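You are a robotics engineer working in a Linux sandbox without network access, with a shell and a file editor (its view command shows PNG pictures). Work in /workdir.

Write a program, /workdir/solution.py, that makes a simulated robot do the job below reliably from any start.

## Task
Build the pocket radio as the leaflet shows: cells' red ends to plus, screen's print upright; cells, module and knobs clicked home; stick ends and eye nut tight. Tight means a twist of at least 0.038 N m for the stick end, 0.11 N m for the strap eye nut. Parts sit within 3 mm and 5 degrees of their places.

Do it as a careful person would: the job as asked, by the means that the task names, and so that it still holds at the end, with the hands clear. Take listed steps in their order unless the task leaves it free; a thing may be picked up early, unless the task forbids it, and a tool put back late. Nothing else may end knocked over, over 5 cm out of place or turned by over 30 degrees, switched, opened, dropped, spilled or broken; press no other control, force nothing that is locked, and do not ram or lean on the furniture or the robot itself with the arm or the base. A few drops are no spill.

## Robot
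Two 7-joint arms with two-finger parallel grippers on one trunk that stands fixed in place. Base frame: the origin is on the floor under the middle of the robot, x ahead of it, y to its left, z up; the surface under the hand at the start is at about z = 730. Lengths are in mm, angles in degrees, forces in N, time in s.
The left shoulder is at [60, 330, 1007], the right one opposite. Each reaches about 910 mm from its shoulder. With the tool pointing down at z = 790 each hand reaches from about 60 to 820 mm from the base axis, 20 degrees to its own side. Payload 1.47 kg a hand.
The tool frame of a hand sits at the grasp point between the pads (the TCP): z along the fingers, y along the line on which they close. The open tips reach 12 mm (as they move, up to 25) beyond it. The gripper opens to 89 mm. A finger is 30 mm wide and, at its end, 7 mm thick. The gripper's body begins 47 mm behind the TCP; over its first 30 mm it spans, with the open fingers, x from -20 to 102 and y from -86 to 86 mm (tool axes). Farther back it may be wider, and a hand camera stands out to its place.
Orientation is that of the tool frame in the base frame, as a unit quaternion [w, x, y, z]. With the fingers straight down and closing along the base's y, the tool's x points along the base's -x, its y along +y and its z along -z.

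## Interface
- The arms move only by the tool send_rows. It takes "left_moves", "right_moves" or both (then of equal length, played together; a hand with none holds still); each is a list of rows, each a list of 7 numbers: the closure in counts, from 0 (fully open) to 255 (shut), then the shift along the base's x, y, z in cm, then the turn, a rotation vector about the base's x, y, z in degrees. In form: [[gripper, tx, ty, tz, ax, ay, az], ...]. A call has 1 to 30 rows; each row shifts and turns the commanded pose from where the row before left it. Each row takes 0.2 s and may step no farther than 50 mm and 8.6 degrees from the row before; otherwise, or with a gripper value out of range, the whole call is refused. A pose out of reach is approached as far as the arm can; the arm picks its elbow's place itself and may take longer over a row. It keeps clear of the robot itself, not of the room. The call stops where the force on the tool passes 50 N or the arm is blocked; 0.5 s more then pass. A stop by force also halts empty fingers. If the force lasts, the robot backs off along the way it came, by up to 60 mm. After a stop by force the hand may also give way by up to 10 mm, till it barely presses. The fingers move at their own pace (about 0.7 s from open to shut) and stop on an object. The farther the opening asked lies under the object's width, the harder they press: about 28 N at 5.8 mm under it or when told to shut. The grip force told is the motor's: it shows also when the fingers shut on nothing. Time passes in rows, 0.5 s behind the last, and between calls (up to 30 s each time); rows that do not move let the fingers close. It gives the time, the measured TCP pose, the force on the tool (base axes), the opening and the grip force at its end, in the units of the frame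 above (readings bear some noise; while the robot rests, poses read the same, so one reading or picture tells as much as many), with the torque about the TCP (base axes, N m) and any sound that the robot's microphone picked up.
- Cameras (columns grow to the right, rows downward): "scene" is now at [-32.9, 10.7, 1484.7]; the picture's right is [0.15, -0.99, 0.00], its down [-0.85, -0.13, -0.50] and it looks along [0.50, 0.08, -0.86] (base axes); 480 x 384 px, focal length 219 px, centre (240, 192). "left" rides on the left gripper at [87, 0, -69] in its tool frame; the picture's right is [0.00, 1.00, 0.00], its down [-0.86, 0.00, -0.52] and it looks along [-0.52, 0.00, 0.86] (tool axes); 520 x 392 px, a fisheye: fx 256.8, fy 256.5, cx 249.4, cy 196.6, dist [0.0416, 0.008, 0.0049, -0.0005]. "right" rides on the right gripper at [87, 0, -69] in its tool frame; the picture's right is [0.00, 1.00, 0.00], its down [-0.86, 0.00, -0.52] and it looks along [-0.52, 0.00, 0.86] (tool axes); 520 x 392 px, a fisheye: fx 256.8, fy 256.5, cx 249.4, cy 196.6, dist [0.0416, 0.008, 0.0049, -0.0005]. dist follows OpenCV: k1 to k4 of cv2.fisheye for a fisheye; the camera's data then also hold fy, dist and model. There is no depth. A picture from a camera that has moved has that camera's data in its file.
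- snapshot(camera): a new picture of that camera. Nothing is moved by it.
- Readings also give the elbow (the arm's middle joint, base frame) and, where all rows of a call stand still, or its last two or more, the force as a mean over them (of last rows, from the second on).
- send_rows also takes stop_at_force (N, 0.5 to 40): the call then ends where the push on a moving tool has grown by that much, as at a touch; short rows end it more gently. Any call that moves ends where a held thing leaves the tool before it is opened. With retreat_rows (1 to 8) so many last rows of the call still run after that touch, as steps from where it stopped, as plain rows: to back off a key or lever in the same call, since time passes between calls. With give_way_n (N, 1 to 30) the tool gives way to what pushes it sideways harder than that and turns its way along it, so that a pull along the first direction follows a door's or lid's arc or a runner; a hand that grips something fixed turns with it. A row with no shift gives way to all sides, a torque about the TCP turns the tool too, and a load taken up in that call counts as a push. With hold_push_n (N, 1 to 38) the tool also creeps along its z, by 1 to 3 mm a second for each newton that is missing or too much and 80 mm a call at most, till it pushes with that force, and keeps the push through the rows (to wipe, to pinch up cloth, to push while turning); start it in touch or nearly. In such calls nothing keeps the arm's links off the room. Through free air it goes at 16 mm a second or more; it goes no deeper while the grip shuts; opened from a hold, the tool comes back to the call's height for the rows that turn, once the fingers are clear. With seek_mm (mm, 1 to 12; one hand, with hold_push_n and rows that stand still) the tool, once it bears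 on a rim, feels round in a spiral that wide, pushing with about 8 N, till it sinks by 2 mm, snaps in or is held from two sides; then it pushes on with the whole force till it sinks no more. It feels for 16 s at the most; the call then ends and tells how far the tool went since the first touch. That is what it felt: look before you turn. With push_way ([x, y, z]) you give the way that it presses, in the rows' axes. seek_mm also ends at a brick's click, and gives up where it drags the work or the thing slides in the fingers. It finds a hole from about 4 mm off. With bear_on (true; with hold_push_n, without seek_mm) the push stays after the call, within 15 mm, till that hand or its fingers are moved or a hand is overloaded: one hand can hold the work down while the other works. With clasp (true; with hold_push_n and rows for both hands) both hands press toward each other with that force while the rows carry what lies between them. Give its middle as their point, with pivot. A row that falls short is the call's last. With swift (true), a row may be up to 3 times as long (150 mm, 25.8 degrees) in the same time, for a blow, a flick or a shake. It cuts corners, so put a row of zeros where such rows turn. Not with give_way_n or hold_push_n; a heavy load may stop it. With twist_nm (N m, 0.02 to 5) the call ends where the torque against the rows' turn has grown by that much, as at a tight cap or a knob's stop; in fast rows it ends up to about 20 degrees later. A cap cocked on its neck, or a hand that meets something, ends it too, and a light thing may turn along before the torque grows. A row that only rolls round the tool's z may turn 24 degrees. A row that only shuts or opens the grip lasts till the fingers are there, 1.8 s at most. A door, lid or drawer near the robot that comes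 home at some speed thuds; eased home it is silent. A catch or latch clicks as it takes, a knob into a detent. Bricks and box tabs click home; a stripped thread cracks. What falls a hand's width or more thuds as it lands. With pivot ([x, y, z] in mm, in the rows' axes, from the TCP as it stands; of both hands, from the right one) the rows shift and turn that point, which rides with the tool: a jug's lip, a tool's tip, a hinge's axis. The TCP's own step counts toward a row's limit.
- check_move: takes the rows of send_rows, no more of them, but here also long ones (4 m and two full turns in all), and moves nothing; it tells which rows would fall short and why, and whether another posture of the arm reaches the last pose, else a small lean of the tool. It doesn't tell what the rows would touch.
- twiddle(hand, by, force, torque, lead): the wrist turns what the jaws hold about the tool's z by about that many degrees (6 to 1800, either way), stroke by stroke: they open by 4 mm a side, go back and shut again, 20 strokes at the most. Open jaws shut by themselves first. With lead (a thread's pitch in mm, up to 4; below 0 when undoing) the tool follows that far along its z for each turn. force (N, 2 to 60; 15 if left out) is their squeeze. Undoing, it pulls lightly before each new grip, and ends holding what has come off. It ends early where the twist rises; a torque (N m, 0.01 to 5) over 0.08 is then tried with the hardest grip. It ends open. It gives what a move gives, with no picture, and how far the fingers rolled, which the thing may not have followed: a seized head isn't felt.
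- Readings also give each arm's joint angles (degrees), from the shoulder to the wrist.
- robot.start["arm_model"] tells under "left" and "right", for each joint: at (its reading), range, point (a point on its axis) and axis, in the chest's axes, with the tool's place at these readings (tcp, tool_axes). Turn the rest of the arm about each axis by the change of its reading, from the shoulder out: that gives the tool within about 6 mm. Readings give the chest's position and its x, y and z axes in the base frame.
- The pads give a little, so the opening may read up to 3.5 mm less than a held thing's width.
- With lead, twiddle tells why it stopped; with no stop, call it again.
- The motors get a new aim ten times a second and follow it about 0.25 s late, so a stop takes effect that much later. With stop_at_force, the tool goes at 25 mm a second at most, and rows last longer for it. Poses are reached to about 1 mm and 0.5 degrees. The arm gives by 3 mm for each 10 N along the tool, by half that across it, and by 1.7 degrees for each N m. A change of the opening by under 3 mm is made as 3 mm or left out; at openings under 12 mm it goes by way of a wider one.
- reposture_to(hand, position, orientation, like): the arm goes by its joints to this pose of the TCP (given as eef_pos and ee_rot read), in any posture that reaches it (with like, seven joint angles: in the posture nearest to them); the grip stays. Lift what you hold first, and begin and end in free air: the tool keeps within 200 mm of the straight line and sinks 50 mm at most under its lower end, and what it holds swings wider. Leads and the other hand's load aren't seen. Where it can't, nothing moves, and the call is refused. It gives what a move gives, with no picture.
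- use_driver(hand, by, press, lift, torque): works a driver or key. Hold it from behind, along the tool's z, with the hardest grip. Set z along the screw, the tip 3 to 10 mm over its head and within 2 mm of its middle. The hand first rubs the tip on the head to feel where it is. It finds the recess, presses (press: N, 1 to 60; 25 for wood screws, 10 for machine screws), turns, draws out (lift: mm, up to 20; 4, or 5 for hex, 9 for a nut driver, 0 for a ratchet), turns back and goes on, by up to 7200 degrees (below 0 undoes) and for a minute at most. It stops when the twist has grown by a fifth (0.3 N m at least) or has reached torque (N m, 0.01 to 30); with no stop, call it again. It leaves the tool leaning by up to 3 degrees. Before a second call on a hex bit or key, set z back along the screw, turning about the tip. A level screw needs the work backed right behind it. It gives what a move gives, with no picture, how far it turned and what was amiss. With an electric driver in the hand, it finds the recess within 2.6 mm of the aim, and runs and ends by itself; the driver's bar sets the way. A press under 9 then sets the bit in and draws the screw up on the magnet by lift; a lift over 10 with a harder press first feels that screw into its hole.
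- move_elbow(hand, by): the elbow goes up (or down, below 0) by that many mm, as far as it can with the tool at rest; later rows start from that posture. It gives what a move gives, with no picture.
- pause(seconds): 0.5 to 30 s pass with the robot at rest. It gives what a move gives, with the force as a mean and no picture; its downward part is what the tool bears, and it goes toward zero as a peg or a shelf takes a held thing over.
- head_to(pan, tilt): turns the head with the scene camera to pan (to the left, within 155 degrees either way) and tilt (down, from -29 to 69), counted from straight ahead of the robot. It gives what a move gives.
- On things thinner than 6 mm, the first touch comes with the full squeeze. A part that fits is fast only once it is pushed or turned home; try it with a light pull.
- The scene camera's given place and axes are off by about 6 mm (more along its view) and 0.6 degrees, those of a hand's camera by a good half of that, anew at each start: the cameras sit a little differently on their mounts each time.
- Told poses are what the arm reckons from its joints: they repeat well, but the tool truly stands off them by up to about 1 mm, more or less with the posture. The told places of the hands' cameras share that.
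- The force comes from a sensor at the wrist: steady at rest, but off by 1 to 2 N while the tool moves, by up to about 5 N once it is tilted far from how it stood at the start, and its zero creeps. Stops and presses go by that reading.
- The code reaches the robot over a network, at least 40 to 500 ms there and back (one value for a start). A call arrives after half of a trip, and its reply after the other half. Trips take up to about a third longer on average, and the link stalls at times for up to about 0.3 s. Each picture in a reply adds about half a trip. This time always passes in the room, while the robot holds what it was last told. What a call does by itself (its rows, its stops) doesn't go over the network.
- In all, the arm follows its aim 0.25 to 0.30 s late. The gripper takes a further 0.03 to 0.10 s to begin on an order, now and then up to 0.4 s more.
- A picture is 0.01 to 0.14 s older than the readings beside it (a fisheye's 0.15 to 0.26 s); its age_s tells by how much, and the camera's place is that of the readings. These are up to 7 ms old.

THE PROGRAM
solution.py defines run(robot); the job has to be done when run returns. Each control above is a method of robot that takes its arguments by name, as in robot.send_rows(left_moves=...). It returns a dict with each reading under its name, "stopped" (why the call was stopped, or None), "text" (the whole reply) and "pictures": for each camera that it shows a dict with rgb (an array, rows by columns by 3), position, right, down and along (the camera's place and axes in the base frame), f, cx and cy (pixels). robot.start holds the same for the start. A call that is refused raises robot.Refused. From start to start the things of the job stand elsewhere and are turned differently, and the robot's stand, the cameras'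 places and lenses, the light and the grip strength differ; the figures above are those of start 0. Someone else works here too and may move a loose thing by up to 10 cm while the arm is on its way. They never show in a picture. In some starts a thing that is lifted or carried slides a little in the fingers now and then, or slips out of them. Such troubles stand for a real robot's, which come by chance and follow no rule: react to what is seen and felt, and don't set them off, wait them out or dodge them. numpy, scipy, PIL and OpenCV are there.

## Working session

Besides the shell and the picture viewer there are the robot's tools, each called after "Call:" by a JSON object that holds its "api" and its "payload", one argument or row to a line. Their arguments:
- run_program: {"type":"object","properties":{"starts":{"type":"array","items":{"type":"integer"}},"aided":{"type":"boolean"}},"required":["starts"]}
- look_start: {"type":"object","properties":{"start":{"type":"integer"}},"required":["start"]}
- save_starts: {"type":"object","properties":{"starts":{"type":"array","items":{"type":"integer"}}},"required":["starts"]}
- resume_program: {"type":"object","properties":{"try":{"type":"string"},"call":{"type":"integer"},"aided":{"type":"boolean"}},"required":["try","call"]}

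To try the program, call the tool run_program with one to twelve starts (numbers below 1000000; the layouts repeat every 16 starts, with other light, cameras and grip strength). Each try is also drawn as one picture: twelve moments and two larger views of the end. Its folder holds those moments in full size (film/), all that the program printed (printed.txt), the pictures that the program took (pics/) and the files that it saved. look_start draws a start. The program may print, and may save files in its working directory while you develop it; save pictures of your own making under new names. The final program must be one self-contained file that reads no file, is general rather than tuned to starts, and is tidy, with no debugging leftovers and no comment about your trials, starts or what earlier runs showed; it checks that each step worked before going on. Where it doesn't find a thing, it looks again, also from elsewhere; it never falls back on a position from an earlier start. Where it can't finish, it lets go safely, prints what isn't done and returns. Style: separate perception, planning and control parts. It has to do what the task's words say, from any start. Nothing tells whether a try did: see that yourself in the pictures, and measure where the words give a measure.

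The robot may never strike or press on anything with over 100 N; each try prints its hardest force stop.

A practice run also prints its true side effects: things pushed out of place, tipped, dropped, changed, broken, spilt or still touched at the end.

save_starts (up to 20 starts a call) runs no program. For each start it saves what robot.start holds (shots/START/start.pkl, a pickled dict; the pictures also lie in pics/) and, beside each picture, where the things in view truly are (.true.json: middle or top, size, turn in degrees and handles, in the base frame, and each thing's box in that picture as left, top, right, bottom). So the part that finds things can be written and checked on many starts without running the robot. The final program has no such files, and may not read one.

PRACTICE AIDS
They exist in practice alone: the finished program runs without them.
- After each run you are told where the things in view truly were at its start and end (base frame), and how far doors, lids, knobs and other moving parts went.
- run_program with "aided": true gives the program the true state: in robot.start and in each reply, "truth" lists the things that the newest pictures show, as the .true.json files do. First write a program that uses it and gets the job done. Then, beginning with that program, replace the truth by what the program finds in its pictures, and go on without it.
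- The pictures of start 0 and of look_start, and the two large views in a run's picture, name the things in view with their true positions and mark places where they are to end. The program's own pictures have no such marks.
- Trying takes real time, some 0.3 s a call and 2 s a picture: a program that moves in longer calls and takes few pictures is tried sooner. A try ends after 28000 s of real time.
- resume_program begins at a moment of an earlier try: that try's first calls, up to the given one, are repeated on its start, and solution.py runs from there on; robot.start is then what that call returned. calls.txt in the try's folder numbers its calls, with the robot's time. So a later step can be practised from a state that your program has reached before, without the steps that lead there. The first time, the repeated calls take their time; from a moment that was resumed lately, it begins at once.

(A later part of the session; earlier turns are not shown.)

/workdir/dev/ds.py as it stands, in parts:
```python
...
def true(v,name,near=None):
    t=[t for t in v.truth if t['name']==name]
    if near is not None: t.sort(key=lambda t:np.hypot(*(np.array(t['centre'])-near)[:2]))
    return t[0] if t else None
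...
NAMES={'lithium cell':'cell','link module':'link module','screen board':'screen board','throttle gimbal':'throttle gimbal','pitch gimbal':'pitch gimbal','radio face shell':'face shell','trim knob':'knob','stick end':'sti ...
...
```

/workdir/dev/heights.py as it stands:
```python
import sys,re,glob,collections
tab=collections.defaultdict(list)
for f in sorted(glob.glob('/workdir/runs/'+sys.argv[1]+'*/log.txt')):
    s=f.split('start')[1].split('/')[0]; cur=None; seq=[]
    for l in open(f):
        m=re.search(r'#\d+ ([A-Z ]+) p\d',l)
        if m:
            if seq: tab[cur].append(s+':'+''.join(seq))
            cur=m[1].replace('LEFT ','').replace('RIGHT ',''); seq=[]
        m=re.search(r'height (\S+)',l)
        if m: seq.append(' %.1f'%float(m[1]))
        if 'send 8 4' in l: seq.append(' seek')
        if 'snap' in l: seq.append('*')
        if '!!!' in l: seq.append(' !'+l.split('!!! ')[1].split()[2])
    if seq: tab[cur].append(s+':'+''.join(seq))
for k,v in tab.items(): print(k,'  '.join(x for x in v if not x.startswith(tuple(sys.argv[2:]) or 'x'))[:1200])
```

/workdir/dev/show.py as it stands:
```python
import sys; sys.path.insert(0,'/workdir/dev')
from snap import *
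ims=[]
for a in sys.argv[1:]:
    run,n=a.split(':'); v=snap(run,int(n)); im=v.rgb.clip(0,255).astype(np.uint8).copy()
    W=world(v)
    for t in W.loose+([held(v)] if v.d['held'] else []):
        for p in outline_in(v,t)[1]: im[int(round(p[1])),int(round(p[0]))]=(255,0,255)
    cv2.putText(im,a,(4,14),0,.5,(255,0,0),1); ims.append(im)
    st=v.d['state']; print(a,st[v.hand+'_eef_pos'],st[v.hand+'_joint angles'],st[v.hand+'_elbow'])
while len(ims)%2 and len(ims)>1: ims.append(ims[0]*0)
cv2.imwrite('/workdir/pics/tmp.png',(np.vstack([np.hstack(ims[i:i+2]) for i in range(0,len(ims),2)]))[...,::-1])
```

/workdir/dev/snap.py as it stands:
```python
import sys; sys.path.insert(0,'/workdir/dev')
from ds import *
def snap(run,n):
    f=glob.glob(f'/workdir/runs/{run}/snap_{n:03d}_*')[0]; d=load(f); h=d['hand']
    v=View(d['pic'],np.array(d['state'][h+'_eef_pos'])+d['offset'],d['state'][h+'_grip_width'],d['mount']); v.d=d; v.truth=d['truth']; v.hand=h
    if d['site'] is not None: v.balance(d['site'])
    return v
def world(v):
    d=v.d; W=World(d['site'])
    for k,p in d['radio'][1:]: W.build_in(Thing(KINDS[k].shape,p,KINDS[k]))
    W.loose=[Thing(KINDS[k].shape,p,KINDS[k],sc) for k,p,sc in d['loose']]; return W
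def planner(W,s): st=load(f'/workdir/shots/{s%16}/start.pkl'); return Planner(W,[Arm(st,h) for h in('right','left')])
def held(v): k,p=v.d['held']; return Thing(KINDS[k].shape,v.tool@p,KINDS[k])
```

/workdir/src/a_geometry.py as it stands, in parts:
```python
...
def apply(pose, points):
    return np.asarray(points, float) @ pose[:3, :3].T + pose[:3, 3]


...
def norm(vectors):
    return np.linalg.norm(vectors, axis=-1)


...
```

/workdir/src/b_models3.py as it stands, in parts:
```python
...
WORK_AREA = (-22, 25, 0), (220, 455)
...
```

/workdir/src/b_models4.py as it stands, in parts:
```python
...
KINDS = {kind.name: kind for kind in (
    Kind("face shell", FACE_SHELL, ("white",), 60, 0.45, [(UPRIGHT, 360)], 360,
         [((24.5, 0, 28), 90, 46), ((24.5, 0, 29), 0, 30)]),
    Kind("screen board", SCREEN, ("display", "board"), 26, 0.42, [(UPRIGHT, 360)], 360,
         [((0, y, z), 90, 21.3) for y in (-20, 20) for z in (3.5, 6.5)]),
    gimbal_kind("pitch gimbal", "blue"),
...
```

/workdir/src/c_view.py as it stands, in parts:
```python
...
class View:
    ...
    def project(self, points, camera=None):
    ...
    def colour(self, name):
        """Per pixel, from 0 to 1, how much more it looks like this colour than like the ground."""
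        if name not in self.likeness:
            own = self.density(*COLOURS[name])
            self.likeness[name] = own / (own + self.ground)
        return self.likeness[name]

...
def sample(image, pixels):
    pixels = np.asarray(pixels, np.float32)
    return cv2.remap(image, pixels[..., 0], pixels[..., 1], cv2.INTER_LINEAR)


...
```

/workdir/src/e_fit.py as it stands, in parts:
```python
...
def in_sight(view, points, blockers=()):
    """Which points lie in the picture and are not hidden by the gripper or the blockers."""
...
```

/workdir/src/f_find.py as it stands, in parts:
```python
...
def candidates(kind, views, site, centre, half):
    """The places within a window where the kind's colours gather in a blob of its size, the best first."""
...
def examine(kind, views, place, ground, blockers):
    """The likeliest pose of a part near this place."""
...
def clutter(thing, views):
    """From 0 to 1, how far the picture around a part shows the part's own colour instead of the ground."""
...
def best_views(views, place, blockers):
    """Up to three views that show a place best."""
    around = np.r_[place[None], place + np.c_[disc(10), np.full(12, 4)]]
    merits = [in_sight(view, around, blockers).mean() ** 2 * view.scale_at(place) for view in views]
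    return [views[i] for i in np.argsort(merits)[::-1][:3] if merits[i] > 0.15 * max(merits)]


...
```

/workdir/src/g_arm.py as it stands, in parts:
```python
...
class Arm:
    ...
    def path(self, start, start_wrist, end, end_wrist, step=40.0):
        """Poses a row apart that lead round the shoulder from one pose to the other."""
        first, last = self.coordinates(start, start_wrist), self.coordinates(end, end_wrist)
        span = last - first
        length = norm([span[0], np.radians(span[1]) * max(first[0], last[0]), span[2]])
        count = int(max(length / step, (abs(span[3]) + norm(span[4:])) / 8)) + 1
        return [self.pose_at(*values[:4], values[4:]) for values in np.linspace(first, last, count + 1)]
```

```bash
cd /workdir && grep -v fit_in_hand runs/016_start40/log.txt | awk '/SCREEN/{f=1} f' | cut -c1-190 | head -40
```

```text
243 #171 SCREEN BOARD p39 screen board [ 482.  -231.   753.7] y19 t0 sc0.83 | err [ 0.  -1.  -0.3] y-70.0 t0
250 #174     hover p40 [ 0.2 -0.2  0. ] screen board [ 482.2 -231.2  753.7] y19 t0 sc0.82 | err [ 0.2 -1.2 -0.3] y-70.0 t0
258 #179       align [ 0.3 -0.3  1.1] [0.  0.4 0.4]
259 #180     took right builds open +14 w 21.1 off [-0.5  0.1 -0.9] [  20.   15.   -9.  136.    4.   30. -102.]
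262 #182       send at [530.6, -180.3, 857.3] F [-0.4, 0.5, 0.0] T [-0.05, -0.07, -0.01] w 0.0   stopped in row 5 (right hand): the held thing left the tool; the commanded pose is now the me
262 #182 !!! the part slipped out of the fingers
272 #190 !!! the part isn't where it was expected
307 #217 survey kn0.93 kn0.90 fa0.91 pi0.81 th0.81 st0.71 ey0.68 st0.63 lacking ['screen board'] cpu 39
307 #217 survey kn0.93 kn0.90 fa0.91 pi0.81 th0.81 st0.71 ey0.68 st0.63 lacking ['screen board'] cpu 47
307 #217 !!! the part wasn't found
350 #243 survey kn0.93 kn0.90 fa0.91 pi0.81 th0.81 st0.71 ey0.68 st0.63 lacking ['screen board'] cpu 55
350 #243 survey kn0.93 kn0.90 fa0.91 pi0.81 th0.81 st0.71 ey0.68 st0.63 lacking ['screen board'] cpu 63
350 #243 !!! the part wasn't found
397 #272 survey kn0.93 kn0.90 fa0.91 pi0.81 th0.81 st0.71 ey0.68 st0.63 lacking ['screen board'] cpu 71
397 #272 survey kn0.93 kn0.90 fa0.91 pi0.81 th0.81 st0.71 ey0.68 st0.63 lacking ['screen board'] cpu 79
397 #272 !!! the part wasn't found
440 #297 survey kn0.93 kn0.90 fa0.91 pi0.81 th0.81 st0.71 ey0.68 st0.63 sc0.31 lacking [] cpu 88
456 #303 SCREEN BOARD p76 screen board [ 484.8 -229.4  753.6] y-157 t0 sc0.38 | err [1.8 0.6 2.6] y-67.0 t93
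466 #308     hover p77 [0.7 0.7 0. ] screen board [ 485.5 -228.7  753.6] y-157 t0 sc0.36 | err [2.5 1.3 2.6] y-67.0 t93
471 #310 !!! the fingers closed to 12.8 mm instead of 21
484 #319 SCREEN BOARD p79 screen board [ 487.5 -234.7  753.7] y-151 t0 sc0.35 | err [ 8.5 -2.7  2.7] y-67.0 t93
494 #324     hover p80 [-0.7 -1.4 -0. ] screen board [ 486.8 -236.1  753.7] y-152 t0 sc0.35 | err [ 7.8 -4.1  2.7] y-67.0 t93
502 #330       align [ 0.2 -0.7 -0.7] [-0.1 -0.1 -0.1]
504 #331 !!! the fingers closed to 12.8 mm instead of 21
511 #338 SCREEN BOARD p82 screen board [ 481.  -235.4  753.6] y-152 t0 sc0.37 | err [ 3.  -1.4  2.6] y-61.0 t93
522 #343     hover p83 [-0.2  2.6  0. ] screen board [ 480.8 -232.8  753.6] y-151 t0 sc0.35 | err [2.8 1.2 2.6] y-61.0 t93
531 #349 !!! the fingers closed to 12.8 mm instead of 21
545 #358 SCREEN BOARD p85 screen board [ 482.1 -239.3  753.7] y32 t0 sc0.33 | err [ 7.1 -2.3  2.7] y-62.0 t93
558 #363     hover p86 [-1.4  1.2  0. ] screen board [ 480.7 -238.2  753.7] y31 t0 sc0.28 | err [ 5.7 -1.2  2.7] y-62.0 t93
558 #363 !!! the part is no longer in its place
570 #371 SCREEN BOARD p88 screen board [ 479.2 -235.3  753.7] y-148 t0 sc0.35 | err [4.2 1.7 2.7] y-62.0 t93
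583 #376     hover p89 [-1.2  0.4 -0. ] screen board [ 478.  -234.9  753.7] y-147 t0 sc0.33 | err [3.  2.1 2.7] y-62.0 t93
591 #381       align [0.1 0.3 0.7] [-0.3 -0.1 -0.1]
592 #382 !!! the fingers closed to 13.2 mm instead of 21
605 #391 SCREEN BOARD p91 screen board [ 477.6 -238.8  753.7] y-151 t0 sc0.33 | err [ 4.6 -0.8  2.7] y-58.0 t93
618 #396     hover p92 [-0.3 -0.2 -0. ] screen board [ 477.2 -239.   753.7] y-150 t0 sc0.35 | err [ 4.2 -1.   2.7] y-58.0 t93
626 #401       align [ 0.6  0.2 -0. ] [-0.   0.  -0.1]
627 #402 !!! the fingers closed to 12.8 mm instead of 21
639 #411 SCREEN BOARD p94 screen board [ 473.4 -240.5  753.6] y28 t0 sc0.38 | err [ 3.4 -1.5  2.6] y-61.0 t93
649 #416     hover p95 [-0.7  0.3 -0. ] screen board [ 472.8 -240.2  753.6] y28 t0 sc0.35 | err [ 2.8 -1.2  2.6] y-61.0 t93
```

```bash
cd /workdir && for d in runs/015_* runs/016_*; do echo -n "$(basename $d): "; awk '/#[0-9]+ [A-Z][A-Z ]+ p[0-9]/{match($0,/[A-Z][A-Z ]+/); cur=substr($0,RSTART,RLENGTH-1)} /!!!/{sub(/.*!!! /,""); k=cur": "substr($0,1,28); if(!(k in c)) o[n++]=k; c[k]++} END{for(i=0;i<n;i++) printf "%s x%d | ", o[i], c[o[i]]; print ""}' $d/log.txt; done | cut -c1-330
```

```text
015_start32: LINK MODULE: the part is no longer in its x1 | FACE SHELL: the part slipped out of the  x1 | LEFT STICK END: the left stick end couldn't  x1 | 
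015_start33: LEFT STICK END: the part slipped out of the  x4 | LEFT STICK END: the left stick end couldn't  x1 | 
015_start34: EYE NUT: the part slipped out of the  x1 | 
015_start35: EYE NUT: the part couldn't be turned  x1 | LEFT STICK END: the left stick end couldn't  x1 | 
015_start36: LEFT CELL: the part didn't go into its  x2 | LEFT CELL: the part isn't seen in its p x1 | LEFT CELL: the part didn't click home x1 | LEFT CELL: the part slipped out of the  x2 | LEFT CELL: the part isn't where it was  x1 | LEFT CELL: the fingers closed to 0.0 mm x1 | LEFT CELL: the arm didn't get all the w x1 | 
015_start37: LEFT CELL: the part slipped out of the  x1 | SCREEN BOARD: the part slipped out of the  x1 | PITCH GIMBAL: the part slipped out of the  x1 | PITCH GIMBAL: the fingers closed to 0.0 mm x9 | PITCH GIMBAL: the part isn't where it was  x4 | PITCH GIMBAL: the pitch gimbal couldn't be x1 | 
015_start38: LINK MODULE: the arm didn't get all the w x1 | RIGHT KNOB: the part lies where it can't x1 | 
015_start39: 
016_start36: RIGHT STICK END: the part lies where it can't x2 | 
016_start37: EYE NUT: the part lies where it can't x20 | EYE NUT: the eye nut couldn't be put  x1 | 
016_start40: SCREEN BOARD: the part slipped out of the  x1 | SCREEN BOARD: the part isn't where it was  x1 | SCREEN BOARD: the part wasn't found x3 | SCREEN BOARD: the fingers closed to 12.8 m x7 | SCREEN BOARD: the part is no longer in its x2 | SCREEN BOARD: the fingers closed to 13.2 m x6 | SCREEN BOARD: the screen board could
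016_start41: FACE SHELL: the part didn't go into its  x5 | FACE SHELL: the arm didn't get all the w x1 | FACE SHELL: the part slipped out of the  x2 | FACE SHELL: the part isn't where it was  x1 | FACE SHELL: the part wasn't found x11 | FACE SHELL: the face shell couldn't be p x1 | 
016_start42: 
016_start43: EYE NUT: the part lies where it can't x2 | RIGHT STICK END: the arm fell short x1 | 
016_start44: LINK MODULE: the part is no longer in its x1 | 
016_start45: SCREEN BOARD: the fingers met something be x4 | PITCH GIMBAL: the part wasn't found x9 | EYE NUT: the part lies where it can't x1 | 
016_start46: LINK MODULE: the part is no longer in its x1 | THROTTLE GIMBAL: the arm found no way x1 | 
016_start47: 
```

```bash
cd /workdir && grep -v fit_in_hand runs/016_start37/log.txt | awk '/EYE NUT/{f=1} f' | cut -c1-190 | head -14;  grep -v fit_in_hand runs/016_start45/log.txt | awk '/SCREEN/{f=1} f' | cut -c1-190 | head -42; grep -n -A3 -B3 "wasn't found" runs/016_start45/log.txt | head -20 | cut -c1-200; grep  "FACE SHELL\|cal \|survey" runs/016_start45/log.txt | cut -c1-200 | (head -4; tail -3)
```

```text
528 #310 EYE NUT p63 eye nut [299.5 303.3 736.9] y-79 t116 sc0.66 | err [ 0.5  0.3 -0.1] y-167.0 t115
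528 #310 !!! the part lies where it can't be gripped
540 #317 EYE NUT p65 eye nut [299.8 303.  737.1] y-76 t115 sc0.67 | err [0.8 0.  0.1] y-167.0 t115
540 #317 !!! the part lies where it can't be gripped
551 #324 EYE NUT p67 eye nut [299.5 302.7 737.1] y-78 t114 sc0.65 | err [ 0.5 -0.3  0.1] y-167.0 t115
551 #324 !!! the part lies where it can't be gripped
561 #331 EYE NUT p69 eye nut [299.7 302.7 737.7] y-79 t115 sc0.68 | err [ 0.7 -0.3  0.7] y-167.0 t115
561 #331 !!! the part lies where it can't be gripped
572 #338 EYE NUT p71 eye nut [299.8 302.9 738. ] y-80 t115 sc0.69 | err [ 0.8 -0.1  1. ] y-167.0 t115
572 #338 !!! the part lies where it can't be gripped
584 #345 EYE NUT p73 eye nut [300.7 302.9 738.6] y-85 t118 sc0.67 | err [ 1.7 -0.1  1.6] y-167.0 t115
584 #345 !!! the part lies where it can't be gripped
597 #352 EYE NUT p75 eye nut [299.4 302.9 737.4] y-77 t116 sc0.65 | err [ 0.4 -0.1  0.4] y-167.0 t115
597 #352 !!! the part lies where it can't be gripped
268 #173 SCREEN BOARD p41 screen board [ 435.  -221.8  742.7] y1 t0 sc0.65 | err [ 0.  -0.8 -0.3] y-89.0 t0
274 #176     hover p42 [0.2 0.  0. ] screen board [ 435.2 -221.8  742.7] y1 t0 sc0.73 | err [ 0.2 -0.8 -0.3] y-89.0 t0
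278 #177       send 4 at [435.1, -241.2, 764.9] F [-0.6, -0.3, 0.8] T [0.03, 0.0, -0.01] w 31.7   stopped in row 13 (right hand): TOUCH
278 #177 !!! the fingers met something beside the part
287 #185 SCREEN BOARD p44 screen board [ 434.8 -221.9  742.7] y1 t0 sc0.66 | err [-0.2 -0.9 -0.3] y-89.0 t0
299 #190     hover p45 [0.3 0.5 0. ] screen board [ 435.2 -221.4  742.7] y1 t0 sc0.78 | err [ 0.2 -0.4 -0.3] y-89.0 t0
303 #192       send 4 at [435.8, -201.0, 765.0] F [-0.9, -0.4, 0.9] T [0.05, 0.02, -0.01] w 31.7   stopped in row 13 (right hand): TOUCH
303 #192 !!! the fingers met something beside the part
316 #200 SCREEN BOARD p47 screen board [ 435.  -221.7  742.7] y1 t0 sc0.66 | err [ 0.  -0.7 -0.3] y-89.0 t0
324 #203     hover p48 [ 0.1 -0.2  0. ] screen board [ 435.1 -221.9  742.7] y1 t0 sc0.70 | err [ 0.1 -0.9 -0.3] y-89.0 t0
327 #204       send 4 at [435.4, -200.5, 764.9] F [-0.8, -0.3, 0.7] T [0.08, 0.0, 0.0] w 31.7   stopped in row 13 (right hand): TOUCH
327 #204 !!! the fingers met something beside the part
336 #212 SCREEN BOARD p50 screen board [ 434.6 -222.   742.7] y1 t0 sc0.68 | err [-0.4 -1.  -0.3] y-89.0 t0
348 #217     hover p51 [0.4 0.6 0. ] screen board [ 434.9 -221.3  742.7] y1 t0 sc0.76 | err [-0.1 -0.3 -0.3] y-89.0 t0
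353 #219       send 4 at [436.5, -241.1, 765.4] F [-1.1, -0.6, 1.6] T [0.06, -0.01, -0.01] w 31.7   stopped in row 13 (right hand): TOUCH
353 #219 !!! the fingers met something beside the part
365 #227 SCREEN BOARD p53 screen board [ 434.9 -221.7  742.7] y1 t0 sc0.72 | err [-0.1 -0.7 -0.3] y-89.0 t0
375 #232     hover p54 [ 0.1 -0.4  0. ] screen board [ 434.9 -222.1  742.7] y1 t0 sc0.74 | err [-0.1 -1.1 -0.3] y-89.0 t0
380 #234       send 4 at [434.5, -201.8, 763.3] F [-1.0, -0.9, 1.5] T [0.09, 0.0, -0.01] w 31.7   stopped in row 13 (right hand): TOUCH
382 #236     took right builds open +10 w 20.9 off [ 0.1  0.5 -3.3] [ 22.  10.  -3. 145.   1.  25. -72.]
388 #239      track p55 d [-0.1 -0.3 -0. ] [ 0.   0.  -0.2] shell [642.4 -25.1 767.7] y0 t0 sc0.84
393 #243       send 3 at [630.8, -4.5, 794.0] F [0.0, -0.8, 0.6] T [0.11, 0.02, 0.0] w 20.9   stopped in row 3 (right hand): TOUCH
393 #243       height 0.5 [0.4 0.5]
404 #252      track p57 d [ 0.2  0.6 -0. ] [-0.   0.   0.1] shell [642.6 -24.5 767.7] y0 t0 sc0.80
404 #252      confirm p57 d [-0.1 -0.3  0.2] [-0.4  0.7 -0.1] screen board [630.6 -24.8 771.9] y0 t1 sc0.75 | err [-0.4 -0.8 -0.1] y-90.0 t0
412 #258 THROTTLE GIMBAL p59 throttle gimbal [ 539.8 -196.2  765. ] y-16 t0 sc0.83 | err [-0.2 -0.2  0. ] y74.0 t0
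424 #263     hover p60 [ 0.1  0.3 -0. ] throttle gimbal [ 540.  -195.9  765. ] y-17 t0 sc0.89 | err [-0.   0.1  0. ] y74.0 t0
433 #268       align [-0.5  0.1 -0.4] [ 0.  -0.  -0.2]
434 #269     took right builds open +14 w 46.1 off [-0.4  0.4  0.2] [ 18.  22.  -2. 122.   2.  36. 121.]
439 #272      track p61 d [-0.3 -0.3  0. ] [-0.  0. -0.] shell [642.3 -24.8 767.7] y0 t0 sc0.85
448 #278       send 3 at [671.4, 18.8, 785.5] F [0.3, -0.3, 0.4] T [0.18, 0.05, 0.02] w 46.1   stopped in row 4 (right hand): TOUCH
448 #278       height -0.2 [0.4 0.1]
462 #287      track p63 d [ 0.2 -1.2 -0. ] [0. 0. 0.] shell [642.5 -26.  767.7] y0 t0 sc0.81
462 #287      confirm p63 d [ 0.4 -0.2  0.2] [-0.3 -0.3 -0.3] throttle gimbal [671.7  18.1 768.2] y-0 t0 sc0.83 | err [-0.3  0.1  0.2] y90.0 t0
470 #293 PITCH GIMBAL p65 pitch gimbal [ 689.7 -221.3  765. ] y86 t0 sc0.88 | err [-0.3 -0.3 -0. ] y85.0 t0
481 #298     hover p66 [ 0.3  0.6 -0. ] pitch gimbal [ 690.  -220.7  765. ] y85 t0 sc0.89 | err [ 0.   0.3 -0. ] y85.0 t0
486 #300     took right builds open +14 w 46.1 off [-0.7 -0.1 -0.4] [ 11.  45.  -1.  82.   1.  52. 103.]
491 #303      track p67 d [-0.4  0.8 -0. ] [ 0. -0. -0.] shell [642.1 -25.1 767.7] y0 t0 sc0.80
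496 #307       align [-0.5 -0.5 -0.2] [-0.1  0.   0. ]
500 #310       height -0.5 [0.5 0.1]
514 #319      track p69 d [-0.1 -0.4  0. ] [ 0.  0. -0.] shell [642.1 -25.5 767.7] y0 t0 sc0.77
514 #319      confirm p69 d [-0.5 -0.6  0.4] [-0.1  0.2  0.3] pitch gimbal [671.7 -69.8 768.4] y90 t0 sc0.83 | err [-0.3  0.2  0.4] y90.0 t0
131-514 #319      confirm p69 d [-0.5 -0.6  0.4] [-0.1  0.2  0.3] pitch gimbal [671.7 -69.8 768.4] y90 t0 sc0.83 | err [-0.3  0.2  0.4] y90.0 t0
132-545 #343 survey kn0.88 kn0.78 st0.66 st0.66 ey0.61 lacking ['face shell'] cpu 57
133-545 #343 survey kn0.88 kn0.78 st0.66 st0.66 ey0.61 lacking ['face shell'] cpu 62
134:545 #343 !!! the part wasn't found
135-584 #366 survey kn0.88 kn0.78 st0.66 st0.66 ey0.61 lacking ['face shell'] cpu 67
136-584 #366 survey kn0.88 kn0.78 st0.66 st0.66 ey0.61 lacking ['face shell'] cpu 72
137:584 #366 !!! the part wasn't found
138-624 #389 survey kn0.88 kn0.78 st0.66 st0.66 ey0.61 lacking ['face shell'] cpu 78
139-624 #389 survey kn0.88 kn0.78 st0.66 st0.66 ey0.61 lacking ['face shell'] cpu 83
140:624 #389 !!! the part wasn't found
141-666 #413 survey kn0.88 kn0.78 st0.66 st0.66 ey0.61 lacking ['face shell'] cpu 88
142-666 #413 survey kn0.88 kn0.78 st0.66 st0.66 ey0.61 lacking ['face shell'] cpu 93
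143:666 #413 !!! the part wasn't found
144-707 #437 survey kn0.88 kn0.78 st0.66 st0.66 ey0.61 lacking ['face shell'] cpu 98
145-707 #437 survey kn0.88 kn0.78 st0.66 st0.66 ey0.61 lacking ['face shell'] cpu 103
146:707 #437 !!! the part wasn't found
147-750 #464 survey kn0.88 kn0.78 st0.66 st0.66 ey0.61 lacking ['face shell'] cpu 110
148-750 #464 survey kn0.88 kn0.78 st0.66 st0.66 ey0.61 lacking ['face shell'] cpu 115
149:750 #464 !!! the part wasn't found
150-792 #489 survey kn0.88 kn0.78 st0.66 st0.66 ey0.61 lacking ['face shell'] cpu 120
21 #17 cal [642.9 -24.7 741. ] 0.22 30 [ 0.  -1.1  0.5]
56 #41 cal [642.2 -24.8 741. ] 0.24 30 [-2.1 -1.6 -3.1]
74 #52 survey kn0.88 ce0.86 th0.85 kn0.78 pi0.80 ce0.76 sc0.72 li0.71 st0.66 st0.66 ey0.61 lacking ['face shell'] cpu 13
545 #343 survey kn0.88 kn0.78 st0.66 st0.66 ey0.61 lacking ['face shell'] cpu 57
```

```bash
cd /workdir && ls runs/016_start45/ | grep snap | sed -n '12,20p;68,80p' | tr '\n' ' '; grep "FACE SHELL" runs/016_start45/log.txt | cut -c1-200; python3 - <<'E'
import sys; sys.path.insert(0,'/workdir/dev')
from snap import *
for n in range(70,78):
    v=snap('016_start45',n); t=true(v,'radio face shell'); print(n,v.hand,t and (t['centre'],t['yaw'],t['tilt']))
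E
```

```text
snap_012_left_fit_camera.pkl snap_013_left_fit_camera.pkl snap_014_left_fit_camera.pkl snap_015_left_fit_camera.pkl snap_016_left_view.pkl snap_017_left_view.pkl snap_018_left_view.pkl snap_019_left_view.pkl snap_020_left_view.pkl snap_068_right_view.pkl snap_069_right_view.pkl snap_070_right_view.pkl snap_071_right_view.pkl snap_072_right_view.pkl snap_073_right_view.pkl snap_074_left_view.pkl snap_075_left_view.pkl snap_076_left_view.pkl snap_077_left_view.pkl snap_078_left_view.pkl snap_079_left_view.pkl snap_080_left_view.pkl 926 #565 FACE SHELL p151 face shell [691.1 234.8 760. ] y-176 t0 sc0.69 | err [ 0.1 -0.2 -0. ] y93.0 t0
70 right ([691.0, 235.0, 760.0], 93.0, 0)
71 right ([691.0, 235.0, 760.0], 93.0, 0)
72 right ([691.0, 235.0, 760.0], 93.0, 0)
73 right ([691.0, 235.0, 760.0], 93.0, 0)
74 left ([691.0, 235.0, 760.0], 93.0, 0)
75 left ([691.0, 235.0, 760.0], 93.0, 0)
76 left ([691.0, 235.0, 760.0], 93.0, 0)
77 left ([691.0, 235.0, 760.0], 93.0, 0)
```

```bash
cd /workdir && python3 dev/show.py 016_start45:74 016_start45:77 016_start40:76 016_start37:63 >/dev/null
```

```text
(no output)
```

View /workdir/pics/tmp.png

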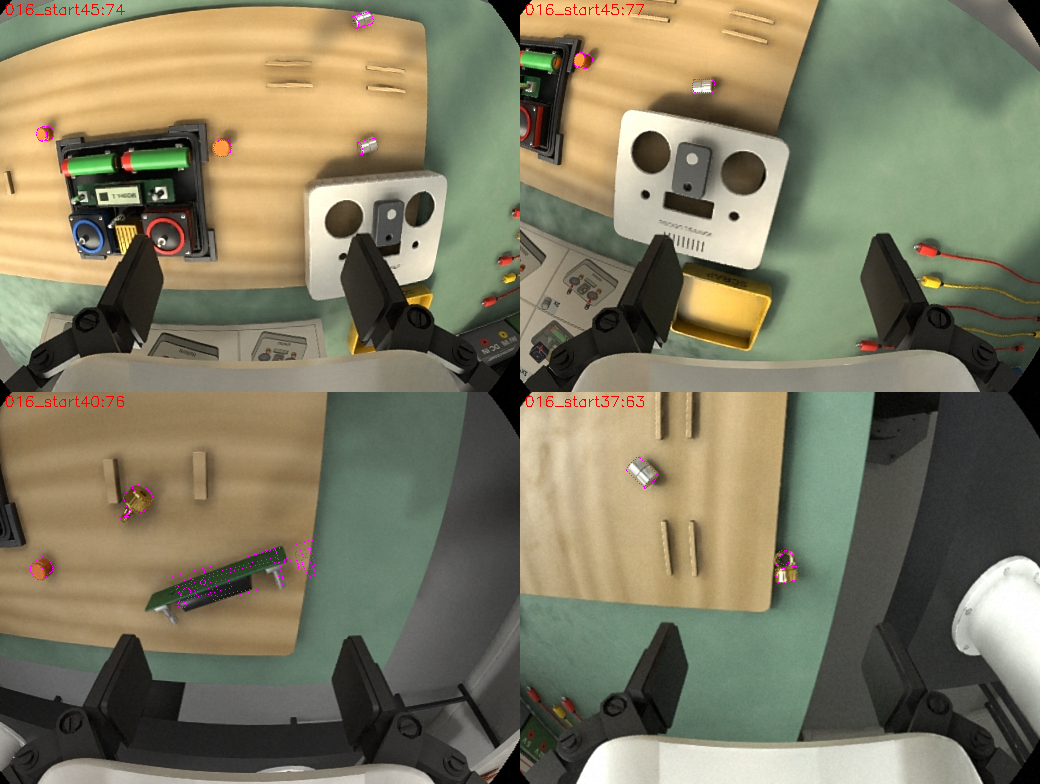

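```bash
cd /workdir && cat > /tmp/t.py <<'E'
import sys; sys.path.insert(0,'/workdir/dev')
from snap import *
V=[snap('016_start45',n) for n in range(70,78)]; W=world(V[-1]); K=KINDS['face shell']
C=candidates(K,V,W.site,apply(W.site,WORK_AREA[0]),WORK_AREA[1]); print(np.round(C[:5]))
p=np.array([691,235,760.]); bv=best_views(V,p,[]); fit=examine(K,bv,C[0] if norm(C[0]-p)<40 else p,W.ground,[]); print(fit.middle,fit.score,clutter(fit,bv))
for v in bv:
    px=v.project(apply(fit.pose,[(-45,y,26) for y in(-60,-30,30,60)]+[(55,0,26)])); print(sample(v.tints,px[None])[0].round(2).tolist(), sample(v.colour('white'),px[None]))
E
python3 /tmp/t.py
```

```text
[[ 688.  180.  760.]
 [ 822.   77.  760.]
 [ 823.  -69.  760.]
 [ 443. -455.  760.]]
[691.65 235.05 760.  ] 0.745089748771369 0.27103826036296913
[[-0.019999999552965164, 0.05000000074505806, 0.25999999046325684], [-0.009999999776482582, 0.019999999552965164, 0.20000000298023224], [-0.05000000074505806, 0.05999999865889549, 0.11999999731779099], [-0.09000000357627869, 0.14000000059604645, 0.18000000715255737], [-0.07000000029802322, 0.12999999523162842, 0.05999999865889549]] [[0.   0.   0.   0.98 0.76]]
[[-0.009999999776482582, 0.019999999552965164, 0.17000000178813934], [-0.009999999776482582, 0.019999999552965164, 0.10000000149011612], [0.009999999776482582, 0.009999999776482582, -1.190000057220459], [-0.07999999821186066, 0.12999999523162842, 0.05999999865889549], [-0.05999999865889549, 0.10999999940395355, -0.009999999776482582]] [[0.   0.   0.   0.89 0.26]]
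[[-0.029999999329447746, 0.07000000029802322, 0.23999999463558197], [-0.05000000074505806, 0.09000000357627869, 0.15000000596046448], [-0.07000000029802322, 0.11999999731779099, 0.0], [-0.05999999865889549, 0.17000000178813934, -1.4900000095367432], [-0.10000000149011612, 0.17000000178813934, -0.009999999776482582]] [[0.   0.03 0.61 0.   0.96]]
```

```bash
cd /workdir && cat > /tmp/t.py <<'E'
import sys; sys.path.insert(0,'/workdir/dev')
from snap import *
for run in sorted(glob.glob('/workdir/runs/01[56]_*')):
    r=os.path.basename(run); A=[];B=[];U=[]
    for n in (6,7,8,9,10,16,17,18,19):
        try: v=snap(r,n)
        except Exception as e: continue
        if v.d['site'] is None or 'fit_camera' in glob.glob(f'{run}/snap_{n:03d}_*')[0]: continue
        site=v.d['site']
        spots = apply(site, [(x, y, 0) for x in range(-180, 111, 8) for y in range(-312, 313, 8) if abs(x) > 75 or abs(y) > 90])
        spots=spots[in_sight(v,spots)]
        if len(spots)<60: continue
        logs = np.log(cv2.GaussianBlur(v.rgb, (0, 0), 0.7) + 10); c=sample(logs,v.project(spots)[None])[0]
        woody = (c[:, 0] > c[:, 1]) & (c[:, 1] > c[:, 2] + 0.09); usual=np.median(c[woody],0); U.append(usual@(1,0,-1))
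        t=true(v,'radio face shell'); d=(c-usual)@(1,0,-1)
        far=np.ones(len(spots),bool)
        for u in v.truth:
            if u['name'] in NAMES: far&=norm(spots[:,:2]-u['centre'][:2])>(130 if 'face' in u['name'] else 65)
        A+=list(d[far&(np.abs(c-usual).max(1)<.45)])
        if t:
            m=(norm(spots[:,:2]-t['centre'][:2])<60)&woody&(np.abs(c-usual).max(1)<.45); B+=list(d[m])
    print(r,'usual %.2f'%np.mean(U),np.percentile(A,(.5,2,10,90,98)).round(2),len(B),np.percentile(B,(10,50,90)).round(2) if B else '')
E
python3 /tmp/t.py
```

```text
015_start32 usual 0.51 [-0.19 -0.13 -0.08  0.07  0.11] 58 [-0.41 -0.36 -0.25]
015_start33 usual 0.49 [-0.2  -0.16 -0.09  0.06  0.09] 51 [-0.4  -0.34 -0.29]
015_start34 usual 0.37 [-0.16 -0.11 -0.06  0.05  0.08] 14 [-0.25 -0.2  -0.16]
015_start35 usual 0.43 [-0.22 -0.13 -0.07  0.07  0.11] 13 [-0.32 -0.3  -0.26]
015_start36 usual 0.41 [-0.24 -0.16 -0.09  0.05  0.1 ] 8 [-0.25 -0.2  -0.04]
015_start37 usual 0.44 [-0.19 -0.15 -0.09  0.06  0.09] 18 [-0.32 -0.26 -0.16]
015_start38 usual 0.45 [-0.18 -0.13 -0.07  0.05  0.08] 28 [-0.36 -0.3  -0.25]
015_start39 usual 0.48 [-0.19 -0.15 -0.1   0.05  0.09] 57 [-0.35 -0.26 -0.22]
016_start36 usual 0.41 [-0.2  -0.15 -0.09  0.05  0.09] 4 [-0.17 -0.04 -0.03]
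016_start37 usual 0.44 [-0.19 -0.15 -0.1   0.05  0.08] 17 [-0.33 -0.26 -0.15]
016_start40 usual 0.48 [-0.21 -0.11 -0.05  0.04  0.07] 43 [-0.36 -0.29 -0.23]
016_start41 usual 0.37 [-0.13 -0.1  -0.06  0.04  0.06] 14 [-0.24 -0.22 -0.19]
016_start42 usual 0.52 [-0.28 -0.17 -0.07  0.08  0.1 ] 60 [-0.38 -0.34 -0.1 ]
016_start43 usual 0.49 [-0.12 -0.08 -0.05  0.05  0.08] 64 [-0.41 -0.35 -0.01]
016_start44 usual 0.48 [-0.13 -0.11 -0.07  0.08  0.12] 4 [-0.36 -0.32 -0.31]
016_start45 usual 0.55 [-0.28 -0.18 -0.13  0.04  0.07] 143 [-0.46 -0.43 -0.34]
016_start46 usual 0.50 [-0.24 -0.16 -0.09  0.06  0.09] 88 [-0.41 -0.33 -0.26]
016_start47 usual 0.41 [-0.16 -0.12 -0.08  0.06  0.08] 26 [-0.31 -0.27 -0.21]
```

```bash
cd /workdir && python3 dev/heights.py 016 | cut -c1-900; for s in 43 45; do grep -v "fit_in_hand" runs/016_start$s/log.txt | awk '/LEFT CELL/{f=1} /LINK MOD/{f=0} f' | grep -v "hover\|align" | cut -c1-135 | head -42; done
```

```text
CELL 36: 6.8*  36: 14.0 6.9*  37: 7.3*  37: 13.2 7.5*  40: 6.5*  40: 12.9 7.0*  41: 13.8 13.6 14.0 13.5 8.0*  41: 7.0*  42: 6.3*  42: 6.8*  43: 7.2*  43: 14.1 10.8 10.7 13.9 14.1 14.1 14.0 11.0 10.6 14.1 8.5*  44: 6.3*  44: 6.6*  45: 6.6*  45: 13.0 12.9 12.7 13.0 7.0*  46: 13.2 8.1*  46: 6.9*  47: 6.5*  47: 7.1*
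LINK MODULE 36: 1.3*  37: 5.1*  40: 2.5*  41: 0.6*  42: 3.6*  43: 1.7*  44: !is  44: 0.6*  45: 1.1*  46: !is  46: 1.1*  47: 3.5*
SCREEN BOARD 36: 0.5  37: 0.1  40: !slipped !isn't !wasn't !wasn't !wasn't  40: !closed  40: !closed  40: !closed  40: !is  40: !closed  40: !closed  40: !closed  40: !closed  40: !is  40: !closed  40: !closed  40: !closed  40: !closed  40: !closed  40: !closed !board  41: 0.7  42: 0.9  43: 0.3  44: 0.5  45: !met  45: !met  45: !met  45: !met  45: 0.5  46: 1.0  47: 0.3
THROTTLE GIMBAL 36: 0.6  37: -0.1  41: 0.1  42: 0.8  43: -0.2  44: -0.1  45: -0.2  46: !found  46: 0.2  47: -0.3
PITCH GIMBAL 36: 0.1  37: -0.2  41: -0.0  42: 0.2  43: 0.1  44: -0.2  45: -0.5 !wasn't !wasn't !wasn't !wasn't !wasn't !wasn't !wasn't !wasn't !wasn't  46: 0.4  47: 0.0
FACE SHELL 36: 0.1  37: -0.0  41: 4.0 3.7 3.8 23.0 22.9 22.9 23.0 22.9 23.0 22.9 18.3 18.4 22.1 18.2 seek 12.5 13.1 !didn't !didn't  41: 22.9 16.2 16.2 22.2 15.6 15.7 23.0 15.8 15.9 15.6 15.6 15.6 22.8 15.7 seek 12.6 12.7 !didn't  41: !slipped  41: 22.9 14.7 14.7 20.0 12.8 12.7 14.9 12.6 12.7 13.6 12.6 12.6 14.2 12.7 seek 7.3 9.2 !didn't  41: 22.3 13.5 13.6 22.7 22.7 22.7 22.8 22.7 22.7 23.1 22.9 22.9 22.9 23.0 seek 23.0 23.0 !didn't  41: 23.0 23.0 23.0 22.9 22.9 22.9 22.8 22.8 22.9 22.7 22.7 22.8 22.8 22.9 seek 22.9 23.0 !didn't  41: !slipped !isn't !wasn't !wasn't !wasn't !wasn't !wasn't !wasn't !wasn't !wasn't !wasn't !wasn't !wasn't !shell  42: 0.3  43: 0.6  44: -0.1  45: 0.1  46: -0.0  47: 0.1
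EYE NUT 36: 4.8  37: !lies  37: !lies  37: !lies  37: !lies  37: !lies  37: !lies  37: !lies  37: !lies  37: !lies  37: !lies  37: !lies  37: !lies  37: !lies  37: !lies  37: !lies  37: !lies  37: !lies  37: !lies  37: !lies  37: !lies !nut  42: 8.9 5.4  43: !lies  43: !lies  43: 5.1  44: 4.7  45: !lies  45: 5.0  46: 5.2  47: 5.6
KNOB 36: 0.6*  36: 0.6*  42: 0.2*  42: 1.0*  43: 0.3*  43: 0.9*  44: 0.4*  44: 7.7 0.5*  45: 0.8*  45: 0.2*  46: 0.5*  46: 2.0*  47: 6.4 -0.1*  47: 0.6*
STICK END 36: 7.3 3.1  36: !lies  36: !lies  36: 3.1  42: 2.7  42: 2.5  43: 7.3 2.9  43: !fell  43: 3.6  44: 2.5  44: 2.9  45: 5.9  45: 1.1  46: 3.0  46: 3.0  47: 5.4  47: 3.3
86 #61 LEFT CELL p21 cell [380.2 283.  750.9] y-4 t1 sc0.90 | err [ 0.2 -0.   0.9] y-94.0 t2
98 #67     took left builds open +14 w 18.4 off [ 0.2  0.3 -0.1] [  1.  -2.   8. 159.   2.  23. -88.]
103 #70      track p23 d [-0.1 -0.2 -0. ] [ 0.   0.  -0.3] shell [492.5 -25.3 767.7] y-0 t0 sc0.85
107 #73       send 3 at [450.6, 12.3, 782.4] F [0.5, -0.6, -0.1] T [-0.01, 0.05, -0.02] w 18.4   stopped in row 4 (left hand): TOUCH
107 #73       height 7.2 [ 0.4 -0.4]
109 #74       send 22 at [451.0, 11.6, 774.8] F [-6.7, 4.8, 21.5] T [0.14, 0.18, 0.0] w 18.0 snap  
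111 #75       send 1.5 at [450.7, 12.1, 774.9] F [0.6, -0.7, 0.0] T [0.01, 0.08, -0.02] w 18.0   
122 #84      track p25 d [-0.6  0.6 -0. ] [0.  0.  0.2] shell [491.9 -24.6 767.7] y-0 t0 sc0.82
122 #84      confirm p25 d [ 0.6 -0.3  0.8] [-0.8 -0.2 -0.9] cell [450.6  12.9 755.8] y-1 t1 sc0.90 | err [-0.4 -0.1  0.8] y-90.0 t6
129 #90 RIGHT CELL p27 cell [298.8 160.7 747.3] y85 t16 sc0.92 | err [ 0.8 -0.3 -0.7] y-5.0 t19
149 #101     took left builds open +14 w 18.0 off [0.4 0.5 0.1] [ -2. -13.  39. 175. -24.   1.  57.]
155 #104      track p29 d [0.3 0.2 0. ] [ 0.  -0.  -0.1] shell [492.2 -24.5 767.7] y-0 t0 sc0.87
161 #109       send 3 at [449.8, -63.3, 787.7] F [0.0, -0.5, 0.3] T [0.04, 0.01, 0.0] w 18.0   stopped in row 4 (left hand): TOUCH
161 #109       height 14.1 [ 0.2 -0.9]
165 #110       send 3 at [449.3, -63.7, 784.4] F [0.1, -2.7, 0.6] T [-0.01, 0.05, 0.0] w 18.0   
165 #110       height 10.8 [-0.3 -1.4]
165 #111       height 10.7 [-0.3 -1.4]
167 #113      track p31 d [ 0.4 -0.3  0. ] [-0.  -0.  -0.1] shell [492.6 -24.7 767.7] y-0 t0 sc0.88
172 #118       send 3 at [450.4, -62.7, 787.2] F [0.1, -0.1, 0.3] T [0.06, 0.04, 0.0] w 18.0   stopped in row 3 (left hand): TOUCH
172 #118       height 13.9 [ 0.5 -0.1]
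177 #119       send 3 at [451.1, -62.7, 787.4] F [0.9, -1.3, 2.8] T [0.1, 0.04, -0.02] w 18.0   
177 #119       height 14.1 [ 1.2 -0.1]
177 #120       height 14.1 [ 1.2 -0.3]
178 #122      track p33 d [0.4 0.6 0. ] [-0. -0.  0.] shell [493.  -24.2 767.8] y-0 t0 sc0.88
181 #124       send 3 at [450.8, -62.2, 787.3] F [0.1, -0.6, 0.4] T [0.06, 0.01, -0.01] w 18.0   stopped in row 3 (left hand): TOUCH
181 #124       height 14.0 [ 0.4 -0.3]
186 #125       send 3 at [450.2, -63.6, 784.3] F [0.5, -3.8, 0.8] T [-0.04, 0.01, -0.02] w 18.0   
186 #125       height 11.0 [-0.1 -1.8]
186 #126       height 10.6 [-0.1 -1.9]
187 #128      track p35 d [-0.  -0.2  0. ] [-0.  -0.   0.1] shell [493.  -24.4 767.8] y-0 t0 sc0.89
191 #132       send 3 at [450.6, -62.3, 787.3] F [0.2, -0.3, 0.1] T [0.02, 0.02, 0.0] w 18.0   stopped in row 3 (left hand): TOUCH
191 #132       height 14.1 [ 0.2 -0.3]
196 #133       send 3 at [450.8, -63.9, 781.7] F [0.2, -3.6, 1.4] T [0.0, 0.03, 0.0] w 18.0   
196 #133       height 8.5 [ 0.4 -2. ]
198 #134       send 22 at [451.3, -64.4, 774.1] F [-7.9, 3.8, 21.7] T [0.13, 0.2, 0.0] w 18.0 snap  
200 #135       send 1.5 at [451.3, -64.1, 774.1] F [0.1, -3.1, 1.0] T [-0.13, 0.04, -0.05] w 18.0   
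211 #144      track p37 d [-0.7 -0.7 -0. ] [-0.   0.  -0.2] shell [492.3 -25.1 767.7] y-0 t0 sc0.84
211 #144      confirm p37 d [ 1.3 -0.4  0.3] [ 0.1 -0.4  0.1] cell [451.4 -62.4 755.3] y-0 t0 sc0.90 | err [-0.6 -0.4  0.3] y-90.0 t9
223 #153      mark 9.06 [-0. -0.  1.]
223 #153      mark 3.35 [-0. -0.  1.]
92 #58 LEFT CELL p21 cell [479.5 126.5 750.1] y73 t0 sc0.90 | err [ 0.5 -0.5  0.1] y-18.0 t9
108 #67     took left builds open +14 w 18.0 off [ 0.3 -0.1  0.1] [ 26.  19.  -0. 130.  -0.  32.   9.]
113 #70      track p23 d [ 0.1 -0.1  0. ] [ 0.   0.  -0.1] shell [643.  -24.8 767.8] y0 t0 sc0.84
121 #76       send 3 at [600.4, 12.6, 781.8] F [0.0, 0.0, -0.3] T [0.01, 0.0, 0.0] w 18.0   stopped in row 4 (left hand): TOUCH
121 #76       height 6.6 [0.1 0.2]
123 #77       send 22 at [601.4, 12.0, 774.7] F [-10.5, 6.6, 21.3] T [0.05, 0.23, -0.05] w 18.0 snap  
125 #78       send 1.5 at [600.6, 12.7, 775.0] F [0.8, -0.9, 2.5] T [-0.13, -0.01, -0.01] w 18.0   
137 #87      track p25 d [-0.5  0.7 -0. ] [0. 0. 0.] shell [642.5 -24.1 767.7] y0 t0 sc0.83
137 #87      confirm p25 d [ 0.9 -0.3 -0.2] [-0.3 -0.3 -0.5] cell [601.3  13.2 754.8] y-0 t0 sc0.90 | err [ 0.3  0.2 -0.2] y-90.0 t9
144 #93 RIGHT CELL p27 cell [552.5 -26.5 750.2] y5 t0 sc0.77 | err [0.5 0.5 0.2] y-85.0 t9
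162 #104     took left builds open +10 w 18.0 off [-0.5  0.2 -0.5] [ 34.  40.   2.  93.  -2.  47. -47.]
166 #107      track p29 d [-0.3  0.1 -0. ] [0.  0.  0.1] shell [642.2 -24.  767.7] y0 t0 sc0.88
172 #112       send 3 at [600.5, -61.0, 788.3] F [-0.1, 0.0, -0.1] T [0.01, -0.03, -0.01] w 18.0   stopped in row 4 (left hand): TOUCH
172 #112       height 13.0 [ 0.8 -0.1]
177 #113       send 3 at [600.4, -61.3, 788.2] F [0.3, 0.3, 2.7] T [0.08, 0.03, 0.0] w 18.0   
177 #113       height 12.9 [ 0.7 -0.4]
177 #114       height 12.7 [ 0.7 -0.5]
178 #116      track p31 d [ 0.7 -0.1  0. ] [-0.   0.  -0.1] shell [642.9 -24.1 767.7] y0 t0 sc0.85
182 #119       send 3 at [600.2, -61.3, 788.2] F [-0.1, 0.0, 0.2] T [0.03, 0.01, 0.0] w 18.0   stopped in row 4 (left hand): TOUCH
182 #119       height 13.0 [-0.1 -0.4]
187 #120       send 3 at [600.8, -61.6, 782.2] F [0.1, -2.5, 2.0] T [0.01, -0.02, 0.01] w 18.0   
187 #120       height 7.0 [ 0.6 -0.7]
189 #121       send 22 at [601.5, -62.0, 775.4] F [-9.3, 4.9, 21.7] T [0.19, 0.2, -0.01] w 18.0 snap  
191 #122       send 1.5 at [600.8, -61.9, 775.8] F [1.5, -2.8, 0.4] T [-0.08, -0.03, -0.07] w 18.0   
203 #131      track p33 d [-0.  0. -0.] [-0.   0.   0.1] shell [642.9 -24.1 767.7] y0 t0 sc0.83
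203 #131      confirm p33 d [ 0.2 -0.4 -0.2] [-0.2 -0.2  0.2] cell [601.2 -61.9 754.8] y0 t0 sc0.90 | err [ 0.2  0.1 -0.2] y-90.0 t9
215 #139      mark 8.77 [-0. -0.  1.]
215 #139      mark 5.60 [-0. -0.  1.]
```

```bash
cd /workdir && for f in runs/016_*/log.txt; do s=$(echo $f | sed 's/.*start//;s/\/.*//'); awk -v s=$s '/LEFT CELL/{c="L"} /RIGHT CELL/{c="R"} /LINK MOD/{c=""} c && /send 3 at/{match($0,/F \[.*T \[[^]]*\]/); ft=substr($0,RSTART,RLENGTH); k=($0~/TOUCH/)?"t":"r"; getline; sub(/.*height/,""); printf "%s%s%s %s %s\n", s,c,k,$0,ft} c && /send 1.5 at/{match($0,/at \[[^]]*\] F \[[^]]*\]/); printf "   end %s\n", substr($0,RSTART,RLENGTH)}' $f; done | grep -v "end" | awk '{printf "%s%s", $0, (NR%2? "   |   ":"\n")}' | cut -c1-170
```

```text
36Lt  6.8 [ 0.6 -0.3] F [-0.3, 0.1, -0.4] T [-0.04, -0.03, 0.0]   |   36Rt  14.0 [0.9 0.2] F [-0.5, 0.2, 0.5] T [-0.02, -0.03, 0.01]
36Rr  6.9 [ 0.6 -0.4] F [-2.6, 0.5, 2.6] T [0.03, -0.02, 0.01]   |   37Lt  7.3 [1.2 0.3] F [0.8, 0.1, -0.2] T [-0.01, 0.0, -0.05]
37Rt  13.2 [-0.2 -0. ] F [0.1, 0.0, 0.3] T [0.03, 0.0, 0.0]   |   37Rr  7.5 [ 0.5 -0.3] F [1.7, -1.9, 2.4] T [0.0, -0.04, -0.05]
40Lt  6.5 [ 0.7 -0.2] F [-0.3, 0.2, 0.3] T [-0.02, -0.05, 0.04]   |   40Rt  12.9 [ 0.2 -0. ] F [-0.3, 0.0, 0.4] T [0.04, -0.02, 0.0]
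40Rr  7.0 [ 1.1 -1.1] F [-0.7, -2.4, 2.2] T [0.0, -0.03, 0.02]   |   41Lt  13.8 [ 0.6 -0.3] F [0.2, 0.2, 0.4] T [-0.02, 0.05, -0.01]
41Lr  13.6 [ 0.8 -0.7] F [-0.1, -1.2, 2.6] T [-0.12, -0.03, 0.0]   |   41Lt  13.5 [0.1 0.2] F [-0.2, 0.0, 0.5] T [-0.01, -0.04, -0.01]
41Lr  8.0 [1.5 1.1] F [-0.3, 2.9, 2.5] T [0.02, -0.03, -0.01]   |   41Rt  7.0 [ 0.4 -0.2] F [0.5, 0.0, 0.4] T [-0.03, -0.02, -0.01]
42Lt  6.3 [-0.2  0.1] F [-0.1, 0.0, -1.0] T [0.02, -0.03, 0.01]   |   42Rt  6.8 [ 0.4 -0.3] F [0.6, -0.5, -1.5] T [-0.04, -0.05, 0.02]
43Lt  7.2 [ 0.4 -0.4] F [0.5, -0.6, -0.1] T [-0.01, 0.05, -0.02]   |   43Rt  14.1 [ 0.2 -0.9] F [0.0, -0.5, 0.3] T [0.04, 0.01, 0.0]
43Rr  10.8 [-0.3 -1.4] F [0.1, -2.7, 0.6] T [-0.01, 0.05, 0.0]   |   43Rt  13.9 [ 0.5 -0.1] F [0.1, -0.1, 0.3] T [0.06, 0.04, 0.0]
43Rr  14.1 [ 1.2 -0.1] F [0.9, -1.3, 2.8] T [0.1, 0.04, -0.02]   |   43Rt  14.0 [ 0.4 -0.3] F [0.1, -0.6, 0.4] T [0.06, 0.01, -0.01]
43Rr  11.0 [-0.1 -1.8] F [0.5, -3.8, 0.8] T [-0.04, 0.01, -0.02]   |   43Rt  14.1 [ 0.2 -0.3] F [0.2, -0.3, 0.1] T [0.02, 0.02, 0.0]
43Rr  8.5 [ 0.4 -2. ] F [0.2, -3.6, 1.4] T [0.0, 0.03, 0.0]   |   44Lt  6.3 [0.1 0.1] F [0.1, 0.1, -0.4] T [-0.05, -0.04, 0.01]
44Rt 177 #116 RIGHT CELL p30 cell [411.9  94.6 750.1] y0 t0 sc0.84 | err [-0.1 -0.4  0.1] y-90.0 t45 F [-0.3, 0.0, 0.0] T [-0.02, -0.05, 0.0]   |   44Rt  6.6 [ 0.6 -0.3] 
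45Lt  6.6 [0.1 0.2] F [0.0, 0.0, -0.3] T [0.01, 0.0, 0.0]   |   45Rt  13.0 [ 0.8 -0.1] F [-0.1, 0.0, -0.1] T [0.01, -0.03, -0.01]
45Rr  12.9 [ 0.7 -0.4] F [0.3, 0.3, 2.7] T [0.08, 0.03, 0.0]   |   45Rt  13.0 [-0.1 -0.4] F [-0.1, 0.0, 0.2] T [0.03, 0.01, 0.0]
45Rr  7.0 [ 0.6 -0.7] F [0.1, -2.5, 2.0] T [0.01, -0.02, 0.01]   |   46Lt  13.2 [-0.5 -0.5] F [-0.2, 0.0, 1.0] T [0.01, 0.01, 0.01]
46Lr  8.1 [1.2 0.7] F [-0.5, 3.9, 2.4] T [0.06, -0.03, 0.0]   |   46Rt  6.9 [ 0.  -0.3] F [0.4, -0.2, 0.2] T [-0.03, 0.05, 0.0]
47Lt  6.5 [ 0.3 -0.1] F [0.1, -0.3, 0.2] T [0.02, 0.01, 0.0]   |   47Rt  7.1 [0.2 0. ] F [-0.2, 0.3, -0.4] T [-0.01, 0.01, 0.0]
```

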